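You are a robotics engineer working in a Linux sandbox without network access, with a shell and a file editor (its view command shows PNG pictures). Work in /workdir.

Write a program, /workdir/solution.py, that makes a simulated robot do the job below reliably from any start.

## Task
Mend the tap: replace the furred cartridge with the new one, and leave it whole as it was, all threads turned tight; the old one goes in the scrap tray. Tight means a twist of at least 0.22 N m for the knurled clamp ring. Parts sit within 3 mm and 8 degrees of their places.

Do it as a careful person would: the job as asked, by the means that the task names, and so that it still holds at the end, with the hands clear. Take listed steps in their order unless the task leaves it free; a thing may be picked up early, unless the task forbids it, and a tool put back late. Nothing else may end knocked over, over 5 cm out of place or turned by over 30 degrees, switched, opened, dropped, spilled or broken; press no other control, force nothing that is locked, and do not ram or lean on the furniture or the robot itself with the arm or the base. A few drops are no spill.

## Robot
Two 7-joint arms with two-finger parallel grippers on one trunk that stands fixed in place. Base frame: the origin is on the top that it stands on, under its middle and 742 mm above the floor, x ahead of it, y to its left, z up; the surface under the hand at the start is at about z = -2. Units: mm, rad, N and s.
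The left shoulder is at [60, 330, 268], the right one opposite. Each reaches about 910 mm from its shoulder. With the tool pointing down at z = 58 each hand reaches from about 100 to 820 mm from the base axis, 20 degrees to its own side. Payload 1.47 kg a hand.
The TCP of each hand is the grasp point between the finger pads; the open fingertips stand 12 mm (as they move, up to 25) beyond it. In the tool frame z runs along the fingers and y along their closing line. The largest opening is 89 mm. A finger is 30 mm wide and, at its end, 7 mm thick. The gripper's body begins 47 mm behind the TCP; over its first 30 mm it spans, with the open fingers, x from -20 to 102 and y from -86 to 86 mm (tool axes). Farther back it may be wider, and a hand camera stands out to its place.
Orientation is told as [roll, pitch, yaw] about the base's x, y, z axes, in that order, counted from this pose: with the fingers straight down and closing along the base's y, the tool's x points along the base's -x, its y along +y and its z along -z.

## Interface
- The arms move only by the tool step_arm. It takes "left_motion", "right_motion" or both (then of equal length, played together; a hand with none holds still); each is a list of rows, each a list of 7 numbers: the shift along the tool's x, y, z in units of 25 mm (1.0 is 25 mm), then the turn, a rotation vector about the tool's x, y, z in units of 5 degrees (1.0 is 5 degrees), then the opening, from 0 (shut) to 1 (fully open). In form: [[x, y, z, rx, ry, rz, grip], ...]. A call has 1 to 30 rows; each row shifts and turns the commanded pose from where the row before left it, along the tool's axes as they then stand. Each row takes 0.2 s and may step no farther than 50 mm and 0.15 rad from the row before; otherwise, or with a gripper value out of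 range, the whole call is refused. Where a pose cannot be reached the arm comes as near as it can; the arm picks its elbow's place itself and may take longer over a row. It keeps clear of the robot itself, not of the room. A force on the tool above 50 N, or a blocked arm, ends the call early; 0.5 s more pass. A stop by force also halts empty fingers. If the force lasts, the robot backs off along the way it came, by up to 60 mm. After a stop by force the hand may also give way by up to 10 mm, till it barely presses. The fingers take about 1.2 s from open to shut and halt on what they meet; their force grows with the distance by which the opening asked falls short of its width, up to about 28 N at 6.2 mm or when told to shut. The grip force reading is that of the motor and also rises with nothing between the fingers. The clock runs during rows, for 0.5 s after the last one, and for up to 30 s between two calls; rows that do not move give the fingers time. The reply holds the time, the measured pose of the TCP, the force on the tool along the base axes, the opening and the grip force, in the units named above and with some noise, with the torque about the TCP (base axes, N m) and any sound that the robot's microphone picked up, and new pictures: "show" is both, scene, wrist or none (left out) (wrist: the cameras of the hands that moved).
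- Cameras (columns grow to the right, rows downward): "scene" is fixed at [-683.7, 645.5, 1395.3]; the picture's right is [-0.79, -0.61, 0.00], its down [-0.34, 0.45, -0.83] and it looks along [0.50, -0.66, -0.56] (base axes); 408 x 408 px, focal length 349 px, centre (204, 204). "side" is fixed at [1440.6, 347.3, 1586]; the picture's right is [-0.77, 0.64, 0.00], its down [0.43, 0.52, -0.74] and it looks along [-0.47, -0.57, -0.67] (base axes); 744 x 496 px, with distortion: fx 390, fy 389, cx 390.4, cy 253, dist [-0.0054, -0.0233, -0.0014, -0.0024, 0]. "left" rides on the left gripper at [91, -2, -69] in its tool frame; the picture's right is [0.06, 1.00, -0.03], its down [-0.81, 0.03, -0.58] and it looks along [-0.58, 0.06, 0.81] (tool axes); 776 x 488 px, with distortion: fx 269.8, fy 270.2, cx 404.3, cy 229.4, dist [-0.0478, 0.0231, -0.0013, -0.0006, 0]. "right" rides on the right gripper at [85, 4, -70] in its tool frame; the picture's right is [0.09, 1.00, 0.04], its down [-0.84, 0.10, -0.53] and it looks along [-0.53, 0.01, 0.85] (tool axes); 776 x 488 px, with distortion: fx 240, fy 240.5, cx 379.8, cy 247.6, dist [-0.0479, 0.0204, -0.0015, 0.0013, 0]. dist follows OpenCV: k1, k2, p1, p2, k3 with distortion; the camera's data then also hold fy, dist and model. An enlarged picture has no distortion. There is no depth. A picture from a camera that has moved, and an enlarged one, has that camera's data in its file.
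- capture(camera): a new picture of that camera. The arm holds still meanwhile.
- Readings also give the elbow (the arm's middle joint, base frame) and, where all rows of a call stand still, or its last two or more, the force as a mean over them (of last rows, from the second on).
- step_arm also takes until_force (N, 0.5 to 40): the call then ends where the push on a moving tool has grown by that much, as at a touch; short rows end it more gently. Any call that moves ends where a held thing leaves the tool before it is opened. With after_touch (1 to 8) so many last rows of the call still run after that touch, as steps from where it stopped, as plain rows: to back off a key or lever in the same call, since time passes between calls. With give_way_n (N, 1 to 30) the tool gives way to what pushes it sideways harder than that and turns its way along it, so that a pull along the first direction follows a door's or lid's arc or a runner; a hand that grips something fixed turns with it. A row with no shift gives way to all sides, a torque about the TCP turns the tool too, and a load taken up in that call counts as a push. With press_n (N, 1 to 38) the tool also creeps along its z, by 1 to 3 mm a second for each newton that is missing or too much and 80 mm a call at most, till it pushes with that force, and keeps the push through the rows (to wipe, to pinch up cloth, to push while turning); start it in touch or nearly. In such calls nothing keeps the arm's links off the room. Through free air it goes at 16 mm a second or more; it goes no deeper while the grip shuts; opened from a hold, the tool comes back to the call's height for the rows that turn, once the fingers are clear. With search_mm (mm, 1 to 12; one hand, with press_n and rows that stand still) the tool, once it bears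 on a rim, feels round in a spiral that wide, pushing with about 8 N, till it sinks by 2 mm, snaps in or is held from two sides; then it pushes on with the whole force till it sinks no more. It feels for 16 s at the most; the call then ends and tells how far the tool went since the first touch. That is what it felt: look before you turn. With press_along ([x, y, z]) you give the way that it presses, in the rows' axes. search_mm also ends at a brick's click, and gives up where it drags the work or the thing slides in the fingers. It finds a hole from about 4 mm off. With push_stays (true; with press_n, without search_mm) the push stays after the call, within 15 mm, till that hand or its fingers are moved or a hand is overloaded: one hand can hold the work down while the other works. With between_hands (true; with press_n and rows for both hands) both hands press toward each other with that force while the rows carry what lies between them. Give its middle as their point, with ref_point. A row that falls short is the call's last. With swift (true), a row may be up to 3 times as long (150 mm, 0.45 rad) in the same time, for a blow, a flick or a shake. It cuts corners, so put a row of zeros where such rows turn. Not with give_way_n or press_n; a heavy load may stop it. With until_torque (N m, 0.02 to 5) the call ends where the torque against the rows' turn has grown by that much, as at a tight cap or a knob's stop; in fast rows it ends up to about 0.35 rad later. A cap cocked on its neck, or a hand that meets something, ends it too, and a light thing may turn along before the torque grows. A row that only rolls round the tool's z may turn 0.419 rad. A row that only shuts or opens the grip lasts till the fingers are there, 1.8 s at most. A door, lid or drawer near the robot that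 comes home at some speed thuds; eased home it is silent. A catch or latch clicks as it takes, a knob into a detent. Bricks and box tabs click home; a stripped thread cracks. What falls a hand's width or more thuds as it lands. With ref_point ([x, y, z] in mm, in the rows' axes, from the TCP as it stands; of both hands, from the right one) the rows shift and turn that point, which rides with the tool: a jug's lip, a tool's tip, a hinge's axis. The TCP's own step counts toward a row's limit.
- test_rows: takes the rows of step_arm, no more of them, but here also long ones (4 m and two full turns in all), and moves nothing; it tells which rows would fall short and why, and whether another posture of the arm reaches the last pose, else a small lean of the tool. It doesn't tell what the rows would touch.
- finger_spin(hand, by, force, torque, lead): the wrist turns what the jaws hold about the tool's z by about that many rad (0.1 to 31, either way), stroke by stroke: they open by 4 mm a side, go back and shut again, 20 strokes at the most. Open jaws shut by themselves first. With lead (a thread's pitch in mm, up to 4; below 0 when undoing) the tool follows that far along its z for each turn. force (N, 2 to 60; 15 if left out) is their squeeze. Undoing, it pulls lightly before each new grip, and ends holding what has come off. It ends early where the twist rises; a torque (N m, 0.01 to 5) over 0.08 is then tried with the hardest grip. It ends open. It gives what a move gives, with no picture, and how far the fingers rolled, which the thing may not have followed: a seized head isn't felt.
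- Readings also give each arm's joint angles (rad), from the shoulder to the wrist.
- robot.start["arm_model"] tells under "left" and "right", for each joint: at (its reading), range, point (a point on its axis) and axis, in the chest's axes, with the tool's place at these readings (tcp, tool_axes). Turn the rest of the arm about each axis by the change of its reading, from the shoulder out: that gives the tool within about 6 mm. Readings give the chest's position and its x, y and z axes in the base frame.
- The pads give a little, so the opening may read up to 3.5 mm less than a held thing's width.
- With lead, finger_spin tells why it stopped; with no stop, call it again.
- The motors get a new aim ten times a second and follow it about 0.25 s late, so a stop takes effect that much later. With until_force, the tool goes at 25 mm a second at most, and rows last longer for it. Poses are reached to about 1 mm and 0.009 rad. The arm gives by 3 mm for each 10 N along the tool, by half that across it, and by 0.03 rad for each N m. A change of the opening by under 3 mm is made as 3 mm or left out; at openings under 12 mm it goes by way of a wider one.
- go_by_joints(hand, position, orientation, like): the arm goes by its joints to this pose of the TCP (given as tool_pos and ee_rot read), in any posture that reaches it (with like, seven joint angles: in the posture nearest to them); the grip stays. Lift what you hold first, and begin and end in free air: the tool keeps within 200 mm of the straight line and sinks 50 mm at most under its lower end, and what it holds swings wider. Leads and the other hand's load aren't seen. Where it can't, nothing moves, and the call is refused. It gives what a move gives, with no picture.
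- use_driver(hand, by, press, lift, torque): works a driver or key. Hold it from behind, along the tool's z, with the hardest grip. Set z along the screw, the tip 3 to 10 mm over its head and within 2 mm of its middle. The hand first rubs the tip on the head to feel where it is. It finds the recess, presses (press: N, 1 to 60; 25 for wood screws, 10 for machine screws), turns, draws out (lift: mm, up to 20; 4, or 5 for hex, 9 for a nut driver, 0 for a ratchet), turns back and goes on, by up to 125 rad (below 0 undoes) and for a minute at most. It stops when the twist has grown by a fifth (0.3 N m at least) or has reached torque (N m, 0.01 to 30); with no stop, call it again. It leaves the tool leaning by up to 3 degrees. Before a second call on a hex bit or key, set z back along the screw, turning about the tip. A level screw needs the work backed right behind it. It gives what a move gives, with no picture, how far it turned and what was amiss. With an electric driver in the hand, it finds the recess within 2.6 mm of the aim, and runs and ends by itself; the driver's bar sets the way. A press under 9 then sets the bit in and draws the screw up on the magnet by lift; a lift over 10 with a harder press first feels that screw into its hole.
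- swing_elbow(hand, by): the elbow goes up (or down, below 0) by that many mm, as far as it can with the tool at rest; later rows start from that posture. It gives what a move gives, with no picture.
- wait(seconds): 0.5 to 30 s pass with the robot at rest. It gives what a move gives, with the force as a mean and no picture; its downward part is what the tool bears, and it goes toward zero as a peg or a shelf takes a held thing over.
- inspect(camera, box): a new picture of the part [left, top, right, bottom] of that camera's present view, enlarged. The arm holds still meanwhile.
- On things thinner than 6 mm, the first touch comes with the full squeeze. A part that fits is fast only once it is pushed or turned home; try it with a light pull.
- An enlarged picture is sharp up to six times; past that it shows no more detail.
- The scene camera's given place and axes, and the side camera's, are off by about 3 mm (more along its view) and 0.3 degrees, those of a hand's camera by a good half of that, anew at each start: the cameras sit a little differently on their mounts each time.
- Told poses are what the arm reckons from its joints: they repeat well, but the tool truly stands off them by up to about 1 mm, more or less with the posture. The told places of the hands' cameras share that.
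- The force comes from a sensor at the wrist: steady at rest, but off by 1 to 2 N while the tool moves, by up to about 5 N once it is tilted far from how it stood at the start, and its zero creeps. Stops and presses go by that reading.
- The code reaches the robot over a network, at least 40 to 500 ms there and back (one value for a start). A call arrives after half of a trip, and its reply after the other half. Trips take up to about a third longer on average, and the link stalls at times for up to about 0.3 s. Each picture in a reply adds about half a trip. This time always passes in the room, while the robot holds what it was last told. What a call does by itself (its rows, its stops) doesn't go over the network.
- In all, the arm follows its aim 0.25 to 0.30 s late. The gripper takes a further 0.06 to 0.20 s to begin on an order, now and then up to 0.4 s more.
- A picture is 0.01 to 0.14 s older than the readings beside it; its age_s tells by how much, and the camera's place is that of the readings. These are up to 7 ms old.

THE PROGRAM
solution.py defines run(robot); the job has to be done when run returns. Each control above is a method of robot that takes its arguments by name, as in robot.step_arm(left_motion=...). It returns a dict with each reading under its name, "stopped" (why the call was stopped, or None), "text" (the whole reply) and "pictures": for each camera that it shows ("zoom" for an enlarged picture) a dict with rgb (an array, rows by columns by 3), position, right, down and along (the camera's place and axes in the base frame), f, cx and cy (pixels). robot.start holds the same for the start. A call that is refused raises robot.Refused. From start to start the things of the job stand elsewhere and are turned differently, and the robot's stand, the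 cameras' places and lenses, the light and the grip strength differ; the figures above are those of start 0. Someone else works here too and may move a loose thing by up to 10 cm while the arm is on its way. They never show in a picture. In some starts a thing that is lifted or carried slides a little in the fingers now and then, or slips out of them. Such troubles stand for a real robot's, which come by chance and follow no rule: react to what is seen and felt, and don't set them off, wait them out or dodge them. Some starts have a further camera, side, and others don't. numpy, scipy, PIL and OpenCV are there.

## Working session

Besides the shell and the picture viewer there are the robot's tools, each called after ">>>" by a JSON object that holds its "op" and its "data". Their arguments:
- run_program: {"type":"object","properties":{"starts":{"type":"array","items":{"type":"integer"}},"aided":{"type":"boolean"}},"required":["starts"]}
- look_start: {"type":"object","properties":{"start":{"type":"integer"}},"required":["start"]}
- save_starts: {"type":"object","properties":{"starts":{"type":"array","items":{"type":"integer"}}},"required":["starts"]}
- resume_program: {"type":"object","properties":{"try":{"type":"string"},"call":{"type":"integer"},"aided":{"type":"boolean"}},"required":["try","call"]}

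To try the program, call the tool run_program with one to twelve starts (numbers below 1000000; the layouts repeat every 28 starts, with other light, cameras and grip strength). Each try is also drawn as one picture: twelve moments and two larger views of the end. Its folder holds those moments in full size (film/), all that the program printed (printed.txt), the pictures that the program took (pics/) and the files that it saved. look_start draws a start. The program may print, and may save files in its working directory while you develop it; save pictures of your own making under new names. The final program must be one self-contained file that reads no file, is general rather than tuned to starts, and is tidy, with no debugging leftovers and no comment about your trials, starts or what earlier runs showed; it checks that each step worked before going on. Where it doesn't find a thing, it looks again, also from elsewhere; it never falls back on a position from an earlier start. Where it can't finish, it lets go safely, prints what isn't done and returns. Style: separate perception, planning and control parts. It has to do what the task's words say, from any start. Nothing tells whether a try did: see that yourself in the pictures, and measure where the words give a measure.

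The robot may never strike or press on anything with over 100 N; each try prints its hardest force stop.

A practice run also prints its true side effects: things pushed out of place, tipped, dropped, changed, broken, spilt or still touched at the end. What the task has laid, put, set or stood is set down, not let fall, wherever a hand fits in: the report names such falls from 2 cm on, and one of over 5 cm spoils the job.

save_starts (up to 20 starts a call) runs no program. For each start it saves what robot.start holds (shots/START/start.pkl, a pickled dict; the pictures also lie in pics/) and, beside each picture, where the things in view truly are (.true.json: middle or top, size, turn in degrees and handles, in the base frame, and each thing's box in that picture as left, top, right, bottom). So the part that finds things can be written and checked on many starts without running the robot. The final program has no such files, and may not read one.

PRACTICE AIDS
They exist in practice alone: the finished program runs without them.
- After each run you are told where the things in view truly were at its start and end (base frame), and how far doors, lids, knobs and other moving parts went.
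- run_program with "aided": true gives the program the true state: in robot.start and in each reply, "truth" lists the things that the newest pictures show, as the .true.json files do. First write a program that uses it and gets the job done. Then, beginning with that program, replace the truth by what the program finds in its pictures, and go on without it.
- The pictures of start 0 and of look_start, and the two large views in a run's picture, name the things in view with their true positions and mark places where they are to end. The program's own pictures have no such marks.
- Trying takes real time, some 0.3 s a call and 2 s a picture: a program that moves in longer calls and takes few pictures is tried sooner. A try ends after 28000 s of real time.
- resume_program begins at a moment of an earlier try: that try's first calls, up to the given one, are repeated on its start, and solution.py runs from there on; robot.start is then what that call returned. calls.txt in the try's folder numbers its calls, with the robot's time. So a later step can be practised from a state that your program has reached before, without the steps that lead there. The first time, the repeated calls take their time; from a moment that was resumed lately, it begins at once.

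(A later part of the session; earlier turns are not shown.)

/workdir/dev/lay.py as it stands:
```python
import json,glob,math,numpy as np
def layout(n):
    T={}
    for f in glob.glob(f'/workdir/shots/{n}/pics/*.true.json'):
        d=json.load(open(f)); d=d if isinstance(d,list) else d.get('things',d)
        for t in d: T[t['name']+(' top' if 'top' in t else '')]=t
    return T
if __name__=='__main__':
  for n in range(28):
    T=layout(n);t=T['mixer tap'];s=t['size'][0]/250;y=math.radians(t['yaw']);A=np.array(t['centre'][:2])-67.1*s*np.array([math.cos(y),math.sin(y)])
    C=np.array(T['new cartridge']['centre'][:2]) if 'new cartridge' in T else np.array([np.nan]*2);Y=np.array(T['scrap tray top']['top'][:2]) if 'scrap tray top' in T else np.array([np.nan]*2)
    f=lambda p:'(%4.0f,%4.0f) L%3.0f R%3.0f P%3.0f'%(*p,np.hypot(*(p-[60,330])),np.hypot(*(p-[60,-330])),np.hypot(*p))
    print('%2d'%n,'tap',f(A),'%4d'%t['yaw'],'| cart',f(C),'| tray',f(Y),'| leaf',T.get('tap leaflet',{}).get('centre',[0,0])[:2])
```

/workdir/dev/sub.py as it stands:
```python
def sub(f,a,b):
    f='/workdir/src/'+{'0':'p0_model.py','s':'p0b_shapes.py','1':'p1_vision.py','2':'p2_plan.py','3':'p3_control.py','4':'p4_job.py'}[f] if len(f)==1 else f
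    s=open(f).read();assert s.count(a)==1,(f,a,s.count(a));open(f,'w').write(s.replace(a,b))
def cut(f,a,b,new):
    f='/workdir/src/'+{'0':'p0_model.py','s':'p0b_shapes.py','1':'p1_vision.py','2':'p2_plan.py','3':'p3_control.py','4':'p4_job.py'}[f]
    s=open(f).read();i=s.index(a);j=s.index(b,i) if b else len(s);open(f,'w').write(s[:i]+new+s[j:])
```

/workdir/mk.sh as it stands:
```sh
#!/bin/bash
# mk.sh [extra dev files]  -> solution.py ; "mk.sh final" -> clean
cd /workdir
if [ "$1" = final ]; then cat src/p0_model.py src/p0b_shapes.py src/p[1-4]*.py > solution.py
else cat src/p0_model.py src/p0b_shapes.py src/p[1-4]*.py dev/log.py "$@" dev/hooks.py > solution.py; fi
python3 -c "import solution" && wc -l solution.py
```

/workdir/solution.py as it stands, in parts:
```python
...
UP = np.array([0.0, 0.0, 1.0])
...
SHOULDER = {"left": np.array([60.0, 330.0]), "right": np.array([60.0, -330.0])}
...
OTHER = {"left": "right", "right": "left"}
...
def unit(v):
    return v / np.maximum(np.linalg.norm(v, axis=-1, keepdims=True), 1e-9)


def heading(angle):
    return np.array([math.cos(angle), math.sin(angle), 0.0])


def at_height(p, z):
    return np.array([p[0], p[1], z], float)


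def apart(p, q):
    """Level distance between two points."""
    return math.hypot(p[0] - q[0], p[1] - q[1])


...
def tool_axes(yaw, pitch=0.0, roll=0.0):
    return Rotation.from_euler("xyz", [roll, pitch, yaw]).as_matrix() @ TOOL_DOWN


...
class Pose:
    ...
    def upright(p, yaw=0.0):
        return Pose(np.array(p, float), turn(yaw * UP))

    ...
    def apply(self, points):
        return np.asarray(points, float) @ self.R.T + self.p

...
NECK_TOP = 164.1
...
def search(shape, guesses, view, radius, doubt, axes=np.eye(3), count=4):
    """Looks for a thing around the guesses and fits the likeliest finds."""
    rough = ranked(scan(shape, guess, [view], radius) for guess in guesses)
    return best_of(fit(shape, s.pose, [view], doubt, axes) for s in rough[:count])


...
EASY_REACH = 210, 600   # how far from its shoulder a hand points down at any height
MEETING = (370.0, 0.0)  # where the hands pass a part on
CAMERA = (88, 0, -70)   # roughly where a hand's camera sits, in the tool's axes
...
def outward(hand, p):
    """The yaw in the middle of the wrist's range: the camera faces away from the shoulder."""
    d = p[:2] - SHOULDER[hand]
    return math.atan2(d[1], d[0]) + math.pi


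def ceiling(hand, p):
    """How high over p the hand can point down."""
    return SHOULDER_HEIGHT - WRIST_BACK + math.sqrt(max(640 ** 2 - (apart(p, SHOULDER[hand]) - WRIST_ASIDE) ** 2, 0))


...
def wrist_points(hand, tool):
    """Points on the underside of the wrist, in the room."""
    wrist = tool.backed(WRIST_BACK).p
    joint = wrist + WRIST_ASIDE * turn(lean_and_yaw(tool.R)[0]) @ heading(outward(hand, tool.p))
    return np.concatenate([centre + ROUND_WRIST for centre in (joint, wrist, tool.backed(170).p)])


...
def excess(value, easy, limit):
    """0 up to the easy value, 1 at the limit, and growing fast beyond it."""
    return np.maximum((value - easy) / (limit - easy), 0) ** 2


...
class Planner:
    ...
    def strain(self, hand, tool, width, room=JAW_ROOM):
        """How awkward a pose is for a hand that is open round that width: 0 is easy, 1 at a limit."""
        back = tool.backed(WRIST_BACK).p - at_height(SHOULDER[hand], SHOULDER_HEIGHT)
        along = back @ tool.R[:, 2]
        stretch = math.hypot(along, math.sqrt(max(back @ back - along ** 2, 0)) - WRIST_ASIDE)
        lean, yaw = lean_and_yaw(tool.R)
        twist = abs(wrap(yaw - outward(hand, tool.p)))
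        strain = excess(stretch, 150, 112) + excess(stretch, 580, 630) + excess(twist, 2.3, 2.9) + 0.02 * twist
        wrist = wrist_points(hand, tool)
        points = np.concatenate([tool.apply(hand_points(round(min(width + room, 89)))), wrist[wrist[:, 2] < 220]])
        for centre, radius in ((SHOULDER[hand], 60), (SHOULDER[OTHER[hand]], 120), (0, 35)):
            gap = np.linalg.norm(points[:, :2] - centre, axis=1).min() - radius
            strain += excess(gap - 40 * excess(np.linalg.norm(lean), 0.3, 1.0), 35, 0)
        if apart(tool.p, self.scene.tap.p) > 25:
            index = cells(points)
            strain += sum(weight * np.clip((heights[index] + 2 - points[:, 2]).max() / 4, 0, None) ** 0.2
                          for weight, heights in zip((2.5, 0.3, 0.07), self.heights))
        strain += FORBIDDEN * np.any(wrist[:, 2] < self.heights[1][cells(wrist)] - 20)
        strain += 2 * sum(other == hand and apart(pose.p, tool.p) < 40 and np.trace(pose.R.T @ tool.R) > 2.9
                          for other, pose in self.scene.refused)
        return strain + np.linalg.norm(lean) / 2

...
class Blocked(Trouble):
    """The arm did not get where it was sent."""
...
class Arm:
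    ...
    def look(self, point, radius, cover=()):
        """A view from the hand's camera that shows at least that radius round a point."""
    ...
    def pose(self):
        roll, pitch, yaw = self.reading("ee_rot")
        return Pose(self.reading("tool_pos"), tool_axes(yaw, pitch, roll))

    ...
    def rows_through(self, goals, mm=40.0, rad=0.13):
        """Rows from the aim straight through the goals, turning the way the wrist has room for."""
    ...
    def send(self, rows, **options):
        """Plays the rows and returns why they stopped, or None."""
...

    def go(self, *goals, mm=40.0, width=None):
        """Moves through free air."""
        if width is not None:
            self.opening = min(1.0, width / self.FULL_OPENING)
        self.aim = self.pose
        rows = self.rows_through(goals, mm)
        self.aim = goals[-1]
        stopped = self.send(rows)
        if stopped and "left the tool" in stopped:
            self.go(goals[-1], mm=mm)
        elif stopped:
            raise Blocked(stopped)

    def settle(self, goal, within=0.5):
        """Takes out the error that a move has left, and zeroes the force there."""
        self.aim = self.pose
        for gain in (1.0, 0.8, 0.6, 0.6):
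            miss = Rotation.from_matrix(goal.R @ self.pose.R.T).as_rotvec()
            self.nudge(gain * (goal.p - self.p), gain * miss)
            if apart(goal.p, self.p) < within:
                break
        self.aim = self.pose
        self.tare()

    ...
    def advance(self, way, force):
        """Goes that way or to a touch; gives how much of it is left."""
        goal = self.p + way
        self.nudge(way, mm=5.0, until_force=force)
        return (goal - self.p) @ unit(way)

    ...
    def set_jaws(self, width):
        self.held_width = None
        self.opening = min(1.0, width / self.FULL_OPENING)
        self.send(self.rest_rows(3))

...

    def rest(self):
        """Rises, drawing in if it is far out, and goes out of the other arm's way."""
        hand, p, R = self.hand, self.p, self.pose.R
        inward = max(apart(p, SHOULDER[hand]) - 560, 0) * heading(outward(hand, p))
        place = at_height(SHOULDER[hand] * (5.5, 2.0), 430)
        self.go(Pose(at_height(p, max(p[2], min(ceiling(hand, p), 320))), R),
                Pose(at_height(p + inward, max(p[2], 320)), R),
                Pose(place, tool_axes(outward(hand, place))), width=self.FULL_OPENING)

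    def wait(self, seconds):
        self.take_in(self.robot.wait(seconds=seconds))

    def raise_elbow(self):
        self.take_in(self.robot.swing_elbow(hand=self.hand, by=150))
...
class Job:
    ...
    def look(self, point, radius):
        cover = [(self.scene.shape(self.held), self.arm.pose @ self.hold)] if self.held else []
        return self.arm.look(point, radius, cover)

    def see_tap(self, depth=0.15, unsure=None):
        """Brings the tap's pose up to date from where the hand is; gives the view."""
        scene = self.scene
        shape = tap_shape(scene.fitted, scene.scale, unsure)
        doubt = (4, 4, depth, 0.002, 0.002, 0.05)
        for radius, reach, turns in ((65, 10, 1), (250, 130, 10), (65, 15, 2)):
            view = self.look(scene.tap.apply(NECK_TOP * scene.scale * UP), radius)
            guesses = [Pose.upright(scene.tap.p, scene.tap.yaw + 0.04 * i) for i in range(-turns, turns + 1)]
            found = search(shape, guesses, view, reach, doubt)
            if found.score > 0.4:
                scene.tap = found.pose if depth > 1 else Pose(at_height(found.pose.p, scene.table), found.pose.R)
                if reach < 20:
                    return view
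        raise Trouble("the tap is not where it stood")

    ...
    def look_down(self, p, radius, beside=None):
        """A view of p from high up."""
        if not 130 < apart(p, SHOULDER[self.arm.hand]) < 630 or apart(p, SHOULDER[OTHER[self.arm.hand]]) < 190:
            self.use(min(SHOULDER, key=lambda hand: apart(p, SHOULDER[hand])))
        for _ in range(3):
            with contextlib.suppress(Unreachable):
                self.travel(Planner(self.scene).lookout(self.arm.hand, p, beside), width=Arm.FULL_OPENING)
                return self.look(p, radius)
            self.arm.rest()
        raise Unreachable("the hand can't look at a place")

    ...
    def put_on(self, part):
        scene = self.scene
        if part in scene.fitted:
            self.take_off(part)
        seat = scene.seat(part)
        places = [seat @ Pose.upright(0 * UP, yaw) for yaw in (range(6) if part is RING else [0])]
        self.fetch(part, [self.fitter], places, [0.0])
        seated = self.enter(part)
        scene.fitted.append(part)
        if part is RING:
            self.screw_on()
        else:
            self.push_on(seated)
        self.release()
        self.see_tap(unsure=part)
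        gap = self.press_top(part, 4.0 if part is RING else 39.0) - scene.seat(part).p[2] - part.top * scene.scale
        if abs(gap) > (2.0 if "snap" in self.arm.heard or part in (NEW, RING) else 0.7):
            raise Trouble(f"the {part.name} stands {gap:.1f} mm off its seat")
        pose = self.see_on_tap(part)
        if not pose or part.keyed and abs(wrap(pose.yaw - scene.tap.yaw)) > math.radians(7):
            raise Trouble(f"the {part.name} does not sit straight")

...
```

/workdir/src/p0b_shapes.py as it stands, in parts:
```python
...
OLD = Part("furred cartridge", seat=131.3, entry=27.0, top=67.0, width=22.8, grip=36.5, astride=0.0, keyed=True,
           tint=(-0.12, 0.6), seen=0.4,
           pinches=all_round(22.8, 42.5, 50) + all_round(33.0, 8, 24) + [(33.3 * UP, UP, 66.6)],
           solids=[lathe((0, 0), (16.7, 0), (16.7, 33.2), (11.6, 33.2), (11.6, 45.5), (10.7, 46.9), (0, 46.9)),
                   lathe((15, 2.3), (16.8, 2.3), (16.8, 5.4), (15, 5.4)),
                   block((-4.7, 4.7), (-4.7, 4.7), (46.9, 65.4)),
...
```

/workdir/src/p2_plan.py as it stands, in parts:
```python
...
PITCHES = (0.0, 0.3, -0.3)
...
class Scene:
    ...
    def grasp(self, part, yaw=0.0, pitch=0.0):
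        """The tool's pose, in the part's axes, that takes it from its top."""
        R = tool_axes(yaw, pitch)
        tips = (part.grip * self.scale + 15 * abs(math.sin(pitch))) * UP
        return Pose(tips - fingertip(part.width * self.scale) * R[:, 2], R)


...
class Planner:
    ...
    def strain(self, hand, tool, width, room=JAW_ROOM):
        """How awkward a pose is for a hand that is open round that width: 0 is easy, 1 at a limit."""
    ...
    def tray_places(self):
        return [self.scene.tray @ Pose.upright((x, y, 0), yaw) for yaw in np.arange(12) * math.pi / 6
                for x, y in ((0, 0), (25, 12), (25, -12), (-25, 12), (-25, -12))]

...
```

```bash
cd /workdir; for r in 027_start18 027_start22; do grep -n "# <.*\(new cartridge\|lever\)" runs/$r/log.txt | tail -22 | cut -c1-140; echo; done; grep -c LEANT runs/02[0-7]_*/log.txt | grep -v ':0'
```

```text
62:# < press_top lever 0.66 gap -1.8 
70:# < see_on_tap lever 0.73 err [-0.7, 0.4, 0.3] yaw -0.2 t 0.0/0
76:# < close_on lever 0.73 err [-0.7, 0.4, 0.3] yaw -0.2 t 0.0/0
90:# < see_held lever 0.86 err [-0.2, 0.1, 0.3] yaw -0.3 t 0.1/0 hold [ 0.6 -0.   0.8]
98:# < see_loose lever 0.66 err [0.8, 0.2, 2.8] yaw -0.5 t 0.2/0
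418:# < see_loose new cartridge 0.74 err [-0.1, 3.1, 2.2] yaw 0.3 t 0.2/0
436:# < close_on new cartridge 0.70 err [-1.3, 0.2, -0.1] yaw 1.0 t 0.0/0
443:# < see_held new cartridge 0.80 err [-0.5, 1.9, -0.0] yaw 3.6 t 0.4/0 hold [ 0.3 -0.  -0.4]
445:# < see_tap new cartridge 0.71 err [0.3, 0.4, 0.1] yaw -0.1 t 0.1/0 s 1.017
454:# < enter new cartridge 0.71 over seat 26.5 [ 0.1 -0.1  0.2]
502:# < press_top new cartridge 0.75 gap 0.5 
505:# < see_on_tap new cartridge 0.62 err [-0.7, 0.5, 2.0] yaw 0.3 t 0.0/0
682:# < see_loose lever 0.68 err [0.6, -0.4, 3.2] yaw -0.6 t 0.3/0
695:# < close_on lever 0.82 err [0.3, 0.3, -0.1] yaw -0.5 t 0.0/0
702:# < see_held lever 0.83 err [-0.1, 0.5, 0.3] yaw 0.3 t 0.3/0 hold [ 0.2 -0.   0.8]
704:# < see_tap lever 0.55 err [0.0, 0.4, 0.2] yaw -0.1 t 0.1/0 s 1.017
715:# < enter lever 0.55 over seat 6.2 [ 0.6 -0.2  1.2]
743:# < press_top lever 0.69 gap 0.3 heard: snap
746:# < see_on_tap lever 0.78 err [-0.8, 0.6, -0.1] yaw 1.3 t 0.0/0

80:# < close_on lever 0.87 err [-0.4, -0.6, 0.7] yaw -0.0 t 0.0/0
96:# < see_held lever 0.86 err [0.4, -0.4, 0.7] yaw -0.4 t 0.3/0 hold [-0.1  0.1 -0.2]
104:# < see_loose lever 0.85 err [0.7, -0.0, 0.7] yaw -0.4 t 0.3/0
299:# < see_loose new cartridge 0.73 err [0.2, -0.2, 0.8] yaw -0.2 t 0.0/0
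313:# < close_on new cartridge 0.67 err [-0.1, 0.4, 1.2] yaw -0.3 t 0.0/0
321:# < see_held new cartridge 0.76 err [-0.8, -0.9, 0.8] yaw 1.0 t 0.4/0 hold [  9.7   0.  -21.7]
329:# < see_loose new cartridge 0.72 err [-0.2, -0.4, -0.2] yaw 1.0 t 0.2/0
342:# < close_on new cartridge 0.80 err [1.0, 0.3, -0.0] yaw 0.4 t 0.0/0
365:# < see_fallen new cartridge 0.64 err [-0.2, -0.6, 1.6] yaw -0.5 t 0.1/0
379:# < close_on new cartridge 0.79 err [0.2, 0.0, 0.2] yaw 0.0 t 0.0/0
387:# < see_held new cartridge 0.78 err [-0.5, 1.4, 1.1] yaw -1.9 t 0.2/0 hold [-0.9 -0.1  0.2]
389:# < see_tap new cartridge 0.71 err [-0.6, 0.3, 0.6] yaw 0.6 t 0.1/0 s 0.992
399:# < enter new cartridge 0.71 over seat 26.1 [0.1 0.1 0.2]
444:# < press_top new cartridge 0.76 gap 0.2 
447:# < see_on_tap new cartridge 0.80 err [-0.0, 0.4, 1.1] yaw -0.7 t 0.0/0
617:# < see_loose lever 0.86 err [0.6, 0.2, 1.1] yaw -0.4 t 0.2/0
631:# < close_on lever 0.89 err [0.2, 0.1, 0.6] yaw -0.3 t 0.0/0
638:# < see_held lever 0.89 err [0.4, -0.4, 0.2] yaw 0.1 t 0.5/1 hold [0.9 0.1 0.7]
640:# < see_tap lever 0.52 err [3.6, 1.9, 0.6] yaw 4.5 t 0.1/0 s 0.992
647:# < enter lever 0.52 over seat 1.2 [-0.8  0.9  2. ]
675:# < press_top lever 0.61 gap -0.2 heard: snap
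678:# < see_on_tap lever 0.87 err [-0.8, -0.1, 0.6] yaw -0.3 t 0.0/0

runs/021_start16/log.txt:1
runs/022_start9/log.txt:3
runs/027_start6/log.txt:25
```

```bash
cd /workdir; sed -n 636,641p runs/027_start22/log.txt | cut -c1-150; grep -h "< see_tap" runs/02[3-7]_*/log.txt | awk '{for(i=1;i<=NF;i++) if($i=="yaw") print ($(i+1)<0?-$(i+1):$(i+1))}' | sort -n | awk '{a[NR]=$1} END{print NR,a[int(NR*.5)],a[int(NR*.9)],a[int(NR*.97)],a[int(NR*.99)],a[NR-2],a[NR-1],a[NR]}'; grep -H "< see_tap" runs/02[3-7]_*/log.txt | awk '{for(i=1;i<=NF;i++) if($i=="yaw" && ($(i+1)>1.5||$(i+1)<-1.5)) print}' | cut -c6-140; echo; grep -H -B1 "< see_held new" runs/02[2-7]_*/log.txt | grep '<' | cut -c6-150
```

```text
492 904.2 r wait [333.3, -659.8, 427.8] [0.0, -0.3, 129.6] F [-0.1, 0.3, 0.2] T [-0.04, -0.03, 0.01] w 88.8 0.1 el 565 {'seconds': 0.5} 
493 PIC 62 left see_held lever rt 997
# < see_held lever 0.89 err [0.4, -0.4, 0.2] yaw 0.1 t 0.5/1 hold [0.9 0.1 0.7]
494 PIC 63 left see_tap lever rt 998
# < see_tap lever 0.52 err [3.6, 1.9, 0.6] yaw 4.5 t 0.1/0 s 0.992
495 907.3 l 6 [165.2, -45.6, 223.7] [0.1, 0.1, 122.1] F [-0.3, -0.1, -0.9] T [0.03, -0.04, 0.01] w 41.6 26.8 el 558  
788 0.3 0.7 0.9 4.5 73.2 73.4 73.4
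025_start25/log.txt:# < see_tap  0.64 at [281.2, -147.8, -8.9] yaw -73.4 t 0.2 s 0.961
025_start25/log.txt:# < see_tap  0.73 at [280.7, -147.9, -8.9] yaw -73.1 t 0.1 s 0.961
025_start25/log.txt:# < see_tap new cartridge 0.74 at [281.3, -148.1, -8.9] yaw -73.2 t 0.1 s 0.961
025_start25/log.txt:# < see_tap  0.77 at [280.7, -148.2, -8.9] yaw -73.2 t 0.1 s 0.961
025_start25/log.txt:# < see_tap  0.76 at [281.0, -148.0, -8.9] yaw -73.2 t 0.1 s 0.961
025_start25/log.txt:# < see_tap clamp ring 0.59 at [280.9, -147.7, -8.9] yaw -73.4 t 0.3 s 0.961
025_start25/log.txt:# < see_tap  0.67 at [279.6, -147.9, -8.9] yaw -73.0 t 0.2 s 0.961
025_start25/log.txt:# < see_tap  0.64 at [279.8, -148.2, -8.9] yaw -73.0 t 0.2 s 0.961
027_start22/log.txt:# < see_tap lever 0.52 err [3.6, 1.9, 0.6] yaw 4.5 t 0.1/0 s 0.992

022_start0/log.txt:# < see_held new cartridge 0.76 err [-1.0, 0.7, 0.1] yaw -0.6 t 0.3/0 hold [-0.1  0.2 -0.3]
022_start10/log.txt:# < see_held new cartridge 0.79 err [-1.0, -0.2, 0.2] yaw 2.1 t 0.4/0 hold [-0.3 -0.1 -0.4]
022_start11/log.txt:# < see_held new cartridge 0.74 err [-1.2, -0.2, 0.4] yaw -0.7 t 0.2/0 hold [-0.4  0.  -0.3]
022_start16/log.txt:# < see_held new cartridge 0.71 err [0.5, 1.8, 1.2] yaw 83.8 t 4.7/4 hold [-22.4  -0.3 -35. ]
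023_start15/log.txt:# < see_held new cartridge 0.82 err [1.0, -0.1, 0.7] yaw 0.1 t 0.5/1 hold [-0.7 -0.3  0.6]
023_start17/log.txt:# < see_held new cartridge 0.79 err [-0.6, 0.2, 0.7] yaw -1.8 t 0.6/1 hold [ 0.   0.3 -0. ]
023_start19/log.txt:# < see_held new cartridge 0.80 err [-0.1, -0.9, 1.0] yaw -0.2 t 0.3/0 hold [ 0.2 -0.1 -0.6]
023_start20/log.txt:# < see_held new cartridge 0.75 err [-1.2, 0.1, 0.5] yaw -1.4 t 0.3/0 hold [ 0.4  0.2 -0.5]
023_start21/log.txt:# < see_held new cartridge 0.78 err [-0.1, -0.8, 0.9] yaw 1.5 t 0.6/1 hold [ 0.1 -0.  -0.5]
023_start23/log.txt:# < see_held new cartridge 0.80 err [-0.8, 0.2, 0.7] yaw -0.2 t 0.4/0 hold [-0.  -0.  -0.8]
023_start24/log.txt:# < see_held new cartridge 0.77 err [-1.5, -0.1, 0.3] yaw 3.7 t 0.1/0 hold [ 0.3  0.2 -0.7]
023_start25/log.txt:# < see_held new cartridge 0.83 err [-0.4, -0.9, 0.4] yaw -1.0 t 0.3/0 hold [0.2 0.3 0.1]
023_start26/log.txt:# < see_held new cartridge 0.76 err [-1.0, 0.2, 1.1] yaw -0.4 t 1.6/2 hold [  7.8  -0.  -20.3]
023_start26/log.txt:# < see_held new cartridge 0.76 err [-0.3, 0.6, 0.9] yaw 0.4 t 0.4/0 hold [0.3 0.1 0.1]
025_start10/log.txt:# < see_held new cartridge 0.74 err [-0.6, 0.7, -0.5] yaw 22.4 t 89.9/90 hold [ 23.5  -1.9 -43.3]
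025_start10/log.txt:# < see_held new cartridge 0.72 err [-0.6, 1.2, 0.5] yaw -0.8 t 5.1/5 hold [-49.3  -0.2 -33.3]
025_start10/log.txt:# < see_held new cartridge 0.72 err [-0.6, 0.0, 0.5] yaw -0.9 t 0.2/0 hold [-0.6  0.  -0.3]
025_start12/log.txt:# < see_held new cartridge 0.81 err [-1.7, -1.0, -2.4] yaw 122.5 t 89.9/89 hold [ -0.7 -31.4 -45.1]
025_start12/log.txt:# < see_held new cartridge 0.80 err [-1.1, -1.1, 0.5] yaw 89.5 t 6.3/6 hold [-49.6   2.  -31.5]
025_start12/log.txt:# < see_held new cartridge 0.79 err [0.9, -0.3, 0.3] yaw 1.0 t 0.2/0 hold [-0.  -0.2 -0.4]
025_start16/log.txt:# < see_held new cartridge 0.79 err [0.7, -0.4, 1.3] yaw 0.7 t 0.2/0 hold [-0.   0.1  0.7]
025_start2/log.txt:# < see_held new cartridge 0.74 err [-0.5, -0.2, 0.9] yaw 1.3 t 0.0/0 hold [ 9.7 -0.1  5.7]
025_start2/log.txt:# < see_held new cartridge 0.75 err [0.4, 0.9, -0.1] yaw -0.2 t 0.0/0 hold [-0.3 -0.1  0.4]
025_start25/log.txt:# < see_held new cartridge 0.81 at [316.2, -104.6, 180.5] yaw -71.5 t 0.6 hold [0.2 0.3 4.2]
025_start27/log.txt:# < see_held new cartridge 0.78 err [1.0, 0.8, -0.7] yaw 104.4 t 90.3/91 hold [-48.9  -0.4 -41.8]
025_start27/log.txt:# < see_held new cartridge 0.79 err [-1.7, 0.7, 0.7] yaw 93.3 t 5.3/5 hold [-23.2  -0.6 -36.7]
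025_start27/log.txt:# < see_held new cartridge 0.84 err [-1.2, 0.1, 0.8] yaw 0.1 t 0.3/0 hold [-0.6 -0.1 -1.1]
025_start3/log.txt:# < see_held new cartridge 0.86 err [0.5, 0.3, 0.3] yaw 0.5 t 0.2/1 hold [-0.3 -0.2  0.2]
025_start4/log.txt:# < see_held new cartridge 0.78 err [0.7, -0.8, 0.1] yaw -0.2 t 0.4/1 hold [ 0.6 -0.   0.1]
025_start8/log.txt:# < see_held new cartridge 0.78 err [0.1, -0.8, 1.0] yaw -0.3 t 0.4/0 hold [ 0.1 -0.1 -0.2]
025_start9/log.txt:# < see_held new cartridge 0.70 err [0.1, 0.1, -0.1] yaw -0.4 t 0.7/1 hold [ 0.   0.1 -0.4]
026_start12/log.txt:# < see_held new cartridge 0.85 err [0.0, 0.1, 1.0] yaw 0.3 t 0.2/0 hold [ 0.1  0.1 -0.2]
026_start15/log.txt:# < see_held new cartridge 0.83 err [0.9, -0.0, 0.2] yaw -0.6 t 0.0/0 hold [-0.9  0.   0.1]
026_start16/log.txt:# < see_held new cartridge 0.77 err [0.1, -1.1, 0.2] yaw -0.9 t 5.0/5 hold [ -8.6   0.  -41.2]
026_start16/log.txt:# < see_held new cartridge 0.82 err [0.8, -0.8, 1.2] yaw 0.2 t 0.2/0 hold [ 0.1 -0.1  4.9]
026_start2/log.txt:# < see_held new cartridge 0.75 err [-0.2, 0.5, 0.1] yaw 1.2 t 0.1/0 hold [ 9.5 -0.1  6.6]
026_start2/log.txt:# < see_held new cartridge 0.75 err [0.1, 0.7, 0.2] yaw -0.6 t 0.7/1 hold [0.2 0.1 0.4]
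026_start22/log.txt:# < see_held new cartridge 0.71 err [-0.2, -2.3, 2.4] yaw 137.5 t 90.8/91 hold [  1.5   0.1 -49.9]
026_start22/log.txt:# < see_held new cartridge 0.82 err [-0.5, 0.7, 0.1] yaw 0.3 t 0.4/0 hold [-0.3  0.1  2.9]
026_start26/log.txt:# < see_held new cartridge 0.74 err [-0.2, -0.3, 1.0] yaw -0.1 t 1.0/1 hold [  9.    0.  -20.9]
026_start26/log.txt:# < see_held new cartridge 0.83 err [0.7, -0.1, 1.1] yaw 0.2 t 0.1/0 hold [ 0.6  0.  -0.1]
026_start4/log.txt:# < see_held new cartridge 0.80 err [0.4, -0.7, 1.1] yaw -0.0 t 0.1/0 hold [-0.5 -0.1 -0. ]
026_start9/log.txt:# < see_held new cartridge 0.74 err [-2.8, 0.4, 0.4] yaw 179.5 t 7.6/8 hold [-24.6  -0.2 -38.1]
026_start9/log.txt:# < see_held new cartridge 0.74 err [-0.7, 0.1, 0.9] yaw -0.4 t 0.3/0 hold [ 0.5 -0.1 -0.2]
027_start1/log.txt:# < see_held new cartridge 0.75 err [0.9, -0.8, 0.3] yaw 0.1 t 0.4/0 hold [0.3 0.  0.2]
027_start13/log.txt:# < see_held new cartridge 0.81 err [0.2, -0.7, -0.2] yaw 0.5 t 0.4/0 hold [0.2 0.  0.6]
027_start14/log.txt:# < see_held new cartridge 0.76 err [-0.9, 0.4, 0.4] yaw -0.0 t 0.4/0 hold [0.  0.2 0.4]
027_start18/log.txt:# < see_held new cartridge 0.80 err [-0.5, 1.9, -0.0] yaw 3.6 t 0.4/0 hold [ 0.3 -0.  -0.4]
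027_start22/log.txt:# < see_held new cartridge 0.76 err [-0.8, -0.9, 0.8] yaw 1.0 t 0.4/0 hold [  9.7   0.  -21.7]
027_start22/log.txt:# < see_held new cartridge 0.78 err [-0.5, 1.4, 1.1] yaw -1.9 t 0.2/0 hold [-0.9 -0.1  0.2]
027_start27/log.txt:# < see_held new cartridge 0.82 err [-1.3, 0.4, 1.1] yaw 0.1 t 0.0/0 hold [-0.1 -0.3  0.7]
027_start5/log.txt:# < see_held new cartridge 0.83 err [-0.6, -0.2, 1.2] yaw 0.2 t 0.3/0 hold [-0.7  0.2  0.6]
```

```bash
cd /workdir; python3 - <<'EOF'
exec(open('/workdir/dev/sub.py').read())
sub('2','(SHOULDER[OTHER[hand]], 120)','(SHOULDER[OTHER[hand]], 135)')
sub('2','''        wrist = wrist_points(hand, tool)
        points = np''','''        strain += excess(apart(tool.p, SHOULDER[OTHER[hand]]), KEEP_OFF + 25, KEEP_OFF)
        wrist = wrist_points(hand, tool)
        points = np''')
sub('2','MEETING = (370','KEEP_OFF = 245.0        # how near an open hand may come to the other shoulder\nMEETING = (370')
sub('4','apart(p, SHOULDER[OTHER[self.arm.hand]]) < 190','apart(p, SHOULDER[OTHER[self.arm.hand]]) < KEEP_OFF')
cut('4','        doubt = (4, 4, depth, 0.002, 0.002, 0.05)','            if found.score > 0.4:','''        for radius, reach, turns in ((65, 10, 0 if self.held else 1), (250, 130, 10), (65, 15, 2)):
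            view = self.look(scene.tap.apply(NECK_TOP * scene.scale * UP), radius)
            guesses = [Pose.upright(scene.tap.p, scene.tap.yaw + 0.04 * i) for i in range(-turns, turns + 1)]
            found = search(shape, guesses, view, reach, (4, 4, depth, 0.002, 0.002, 0.05 * (turns > 0)))
''')
sub('4','math.radians(7)','math.radians(6)')
cut('3','    def go(','    def settle(','''    def go(self, *goals, mm=40.0, width=None):
        """Moves through free air. Jaws that are to narrow do so on the way; they widen only at its end."""
        if width is not None:
            self.opening = min(self.opening, width / self.FULL_OPENING)
        self.aim = self.pose
        rows = self.rows_through(goals, mm)
        self.aim = goals[-1]
        stopped = self.send(rows)
        if stopped and "left the tool" in stopped:
            self.go(goals[-1], mm=mm)
        elif stopped:
            raise Blocked(stopped)
        if width is not None and abs(min(width, self.FULL_OPENING) - self.width) > 2:
            self.set_jaws(width)

''')
cut('3','    def rest(self)','    def wait(','''    def rest(self):
        """Rises, drawing in if it is far out or at the other arm, and goes out of that arm's way."""
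        hand, off = self.hand, at_height(self.p[:2] - SHOULDER[OTHER[self.hand]], 0)
        if np.linalg.norm(off) < KEEP_OFF:
            self.advance(unit(off) * (KEEP_OFF + 20) - off, 5)
        p, R = self.p, self.pose.R
        inward = max(apart(p, SHOULDER[hand]) - 560, 0) * heading(outward(hand, p))
        place = at_height(SHOULDER[hand] * (5.5, 2.0), 430)
        self.go(Pose(at_height(p, max(p[2], min(ceiling(hand, p), 320))), R),
                Pose(at_height(p + inward, max(p[2], 320)), R),
                Pose(place, tool_axes(outward(hand, place))))

''')
EOF
./mk.sh final; awk 'length>120' solution.py; cat dev/t5.py
```

```text
1814 solution.py
exec(open('/workdir/dev/vis.py').read())
from lay import layout
import time
for n in range(28):
    T=dict(truth=layout(n));s=T['truth']['mixer tap']['size'][0]/250;tap=truepose(T,'tap',s);new=truepose(T,'new',s);Y=T['truth']['scrap tray top']
    top=(PLAN[...,0]>0)&(PLAN[...,0]<540)&(PLAN[...,1]>-520)&(PLAN[...,1]<700)
    sc=Scene(top,tap,s,Pose.upright(Y['top'],math.radians(Y['yaw'])),new.p,[OLD,RING,DOME,LEVER],{NEW:new})
    t=time.time();p=Planner(sc);t1=time.time()-t;h=p.fitter();sw=p.sweep(h)
    g=p.grasps(NEW,new,[h],[sc.seat(NEW)],[0])[0];g2=p.grasps(NEW,new,SHOULDER)[0]
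    tr=min(p.strain(h,q@sc.grasp(OLD),23) for q in p.tray_places())
    out=[]
    for part in(LEVER,DOME,RING):
        sc.fitted.remove(part);p=Planner(sc);q=p.parking_place(part,sc.grasp(part).inverse(),h,tap.p,h);sc.loose[part]=q;out.append('(%d,%d)%.1f'%(*q.p[:2],p.strain(h,q@sc.grasp(part),part.width)))
    print(n,h,'sweep %.2f %.1f'%(sw[0],sw[2]-sw[1]),'lev %.2f'%p.grasps(LEVER,sc.seat(LEVER),[h],pitches=[0])[0].strain,'new %.2f (%s %.2f)'%(g.strain,g2.hand,g2.strain),'tray %.2f'%tr,*out,'%.2f %.1f'%(t1,time.time()-t))
```

```bash
cd /workdir; python3 - <<'EOF'
exec(open('/workdir/dev/sub.py').read())
cut('3','    def rest(self)','    def wait(','''    def rest(self):
        """Rises, draws in if it is far out or at the other arm, and goes out of that arm's way."""
        hand, R = self.hand, self.pose.R
        with contextlib.suppress(Blocked):
            self.go(Pose(at_height(self.p, max(self.p[2], min(ceiling(hand, self.p), 320))), R))
        off = at_height(self.p[:2] - SHOULDER[OTHER[hand]], 0)
        if np.linalg.norm(off) < KEEP_OFF:
            self.advance(unit(off) * (KEEP_OFF + 20) - off, 5)
        inward = max(apart(self.p, SHOULDER[hand]) - 560, 0) * heading(outward(hand, self.p))
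        place = at_height(SHOULDER[hand] * (5.5, 2.0), 430)
        self.go(Pose(at_height(self.p + inward, max(self.p[2], 320)), R), Pose(place, tool_axes(outward(hand, place))))

''')
sub('/workdir/dev/t5.py',"    out=[]\n","    tr2=min(p.strain(OTHER[h],q@sc.grasp(OLD,0,pi),23) for q in p.tray_places() for pi in PITCHES)\n    out=['oth %.2f'%tr2]\n")
EOF
./mk.sh; awk 'length>120' src/*; cd dev; python3 t5.py | cut -c1-120
```

```text
1903 solution.py
0 left sweep 0.08 2.8 lev 0.04 new 0.54 (left 0.47) tray 0.70 oth 9.48 (341,-5)0.0 (362,142)0.0 (362,289)0.0 0.05 1.6
1 left sweep 0.03 2.8 lev 0.01 new 0.52 (left 0.49) tray 0.97 oth 11.19 (341,-5)0.0 (362,142)0.0 (383,268)0.0 0.04 1.6
2 left sweep 0.03 2.8 lev 0.00 new 2.30 (left 0.68) tray 0.00 oth 10.41 (320,163)0.0 (362,394)0.0 (404,58)0.0 0.04 1.6
3 left sweep 0.03 2.8 lev 0.01 new 0.56 (left 0.52) tray 0.00 oth 4.98 (341,100)0.0 (383,-89)0.0 (194,100)0.1 0.04 1.6
4 left sweep 0.03 2.8 lev 0.02 new 0.67 (left 0.51) tray 2.11 oth 17.29 (173,-68)0.0 (362,37)0.0 (383,226)0.0 0.04 1.6
5 left sweep 0.03 2.8 lev 0.03 new 0.51 (left 0.51) tray 0.85 oth 0.00 (383,121)0.0 (383,-68)0.0 (341,-173)0.0 0.04 1.6
6 left sweep 0.03 2.8 lev 0.03 new 0.61 (left 0.60) tray 1.53 oth 0.00 (341,-5)0.0 (299,415)0.0 (362,-152)0.0 0.04 1.6
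7 right sweep 0.03 2.8 lev 0.02 new 8.06 (left 0.64) tray 7.91 oth 0.04 (278,37)0.0 (362,142)0.0 (383,-5)0.0 0.04 1.6
8 left sweep 0.03 2.8 lev 0.03 new 0.59 (left 0.49) tray 0.73 oth 10.56 (215,16)0.0 (362,58)0.0 (383,247)0.0 0.04 1.6
9 left sweep 0.03 2.8 lev 0.01 new 0.84 (right 0.55) tray 0.36 oth 7.26 (194,-68)0.0 (383,58)0.0 (341,478)0.0 0.04 1.6
10 right sweep 0.08 2.8 lev 0.03 new 0.77 (left 0.51) tray 2.14 oth 0.00 (341,-341)0.0 (362,16)0.0 (383,-131)0.0 0.04 1.
11 right sweep 0.03 2.8 lev 0.02 new 0.54 (right 0.50) tray 3.15 oth 0.01 (362,-68)0.0 (383,58)0.0 (215,-131)0.0 0.04 1.
12 left sweep 0.03 2.8 lev 0.00 new 0.79 (left 0.70) tray 0.27 oth 7.41 (320,37)0.0 (236,142)0.0 (341,247)0.0 0.05 1.7
13 left sweep 0.03 2.8 lev 0.02 new 0.65 (right 0.49) tray 0.02 oth 3.72 (383,37)0.0 (383,268)0.0 (341,415)0.0 0.04 1.6
14 left sweep 0.03 2.8 lev 0.01 new 0.53 (left 0.50) tray 2.93 oth 0.00 (320,205)0.0 (362,79)0.0 (404,310)0.0 0.05 1.6
15 left sweep 0.03 2.8 lev 0.01 new 0.56 (left 0.52) tray 2.07 oth 19.01 (341,79)0.0 (362,289)0.0 (341,499)0.0 0.04 1.6
16 left sweep 0.03 2.8 lev 0.01 new 1.21 (left 0.67) tray 0.00 oth 5.70 (257,58)0.0 (362,142)0.0 (383,37)0.0 0.04 1.6
17 left sweep 0.03 2.8 lev 0.00 new 0.51 (left 0.48) tray 0.00 oth 2.66 (362,16)0.0 (362,373)0.0 (278,499)0.0 0.05 1.6
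18 right sweep 0.03 2.8 lev 0.01 new 0.72 (right 0.68) tray 0.30 oth 6.48 (299,-68)0.0 (299,-236)0.0 (362,-362)0.0 0.04 
19 right sweep 0.03 2.8 lev 0.01 new 0.63 (right 0.57) tray 7.74 oth 0.15 (320,-152)0.0 (383,-26)0.0 (383,121)0.0 0.04 1
20 left sweep 0.08 2.8 lev 0.01 new 0.55 (left 0.50) tray 0.02 oth 3.60 (341,37)0.0 (362,247)0.0 (320,394)0.0 0.04 1.6
21 right sweep 0.03 2.8 lev 0.02 new 0.54 (right 0.50) tray 3.36 oth 0.00 (341,16)0.0 (341,142)0.0 (425,-173)0.2 0.04 1.
22 left sweep 0.03 2.8 lev 0.00 new 25.05 (left 0.84) tray 0.01 oth 8.32 (341,37)0.0 (257,121)0.0 (320,247)0.0 0.04 1.6
23 left sweep 0.03 2.8 lev 0.01 new 0.52 (left 0.48) tray 0.00 oth 0.90 (383,79)0.0 (362,394)0.0 (152,-68)0.2 0.05 1.7
24 left sweep 0.04 2.8 lev 0.01 new 0.57 (left 0.54) tray 0.00 oth 0.15 (362,37)0.0 (383,-110)0.0 (173,79)0.0 0.04 1.6
25 left sweep 0.04 2.8 lev 0.00 new 0.53 (left 0.48) tray 0.00 oth 2.46 (362,16)0.0 (152,-26)0.2 (341,457)0.0 0.04 1.6
26 left sweep 0.03 2.8 lev 0.01 new 4.13 (left 0.69) tray 0.11 oth 10.51 (278,121)0.0 (362,37)0.0 (362,310)0.0 0.04 1.6
27 right sweep 0.03 2.8 lev 0.01 new 1.17 (right 0.70) tray 0.64 oth 8.73 (320,-68)0.0 (383,-173)0.0 (404,16)0.0 0.04 1.
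```

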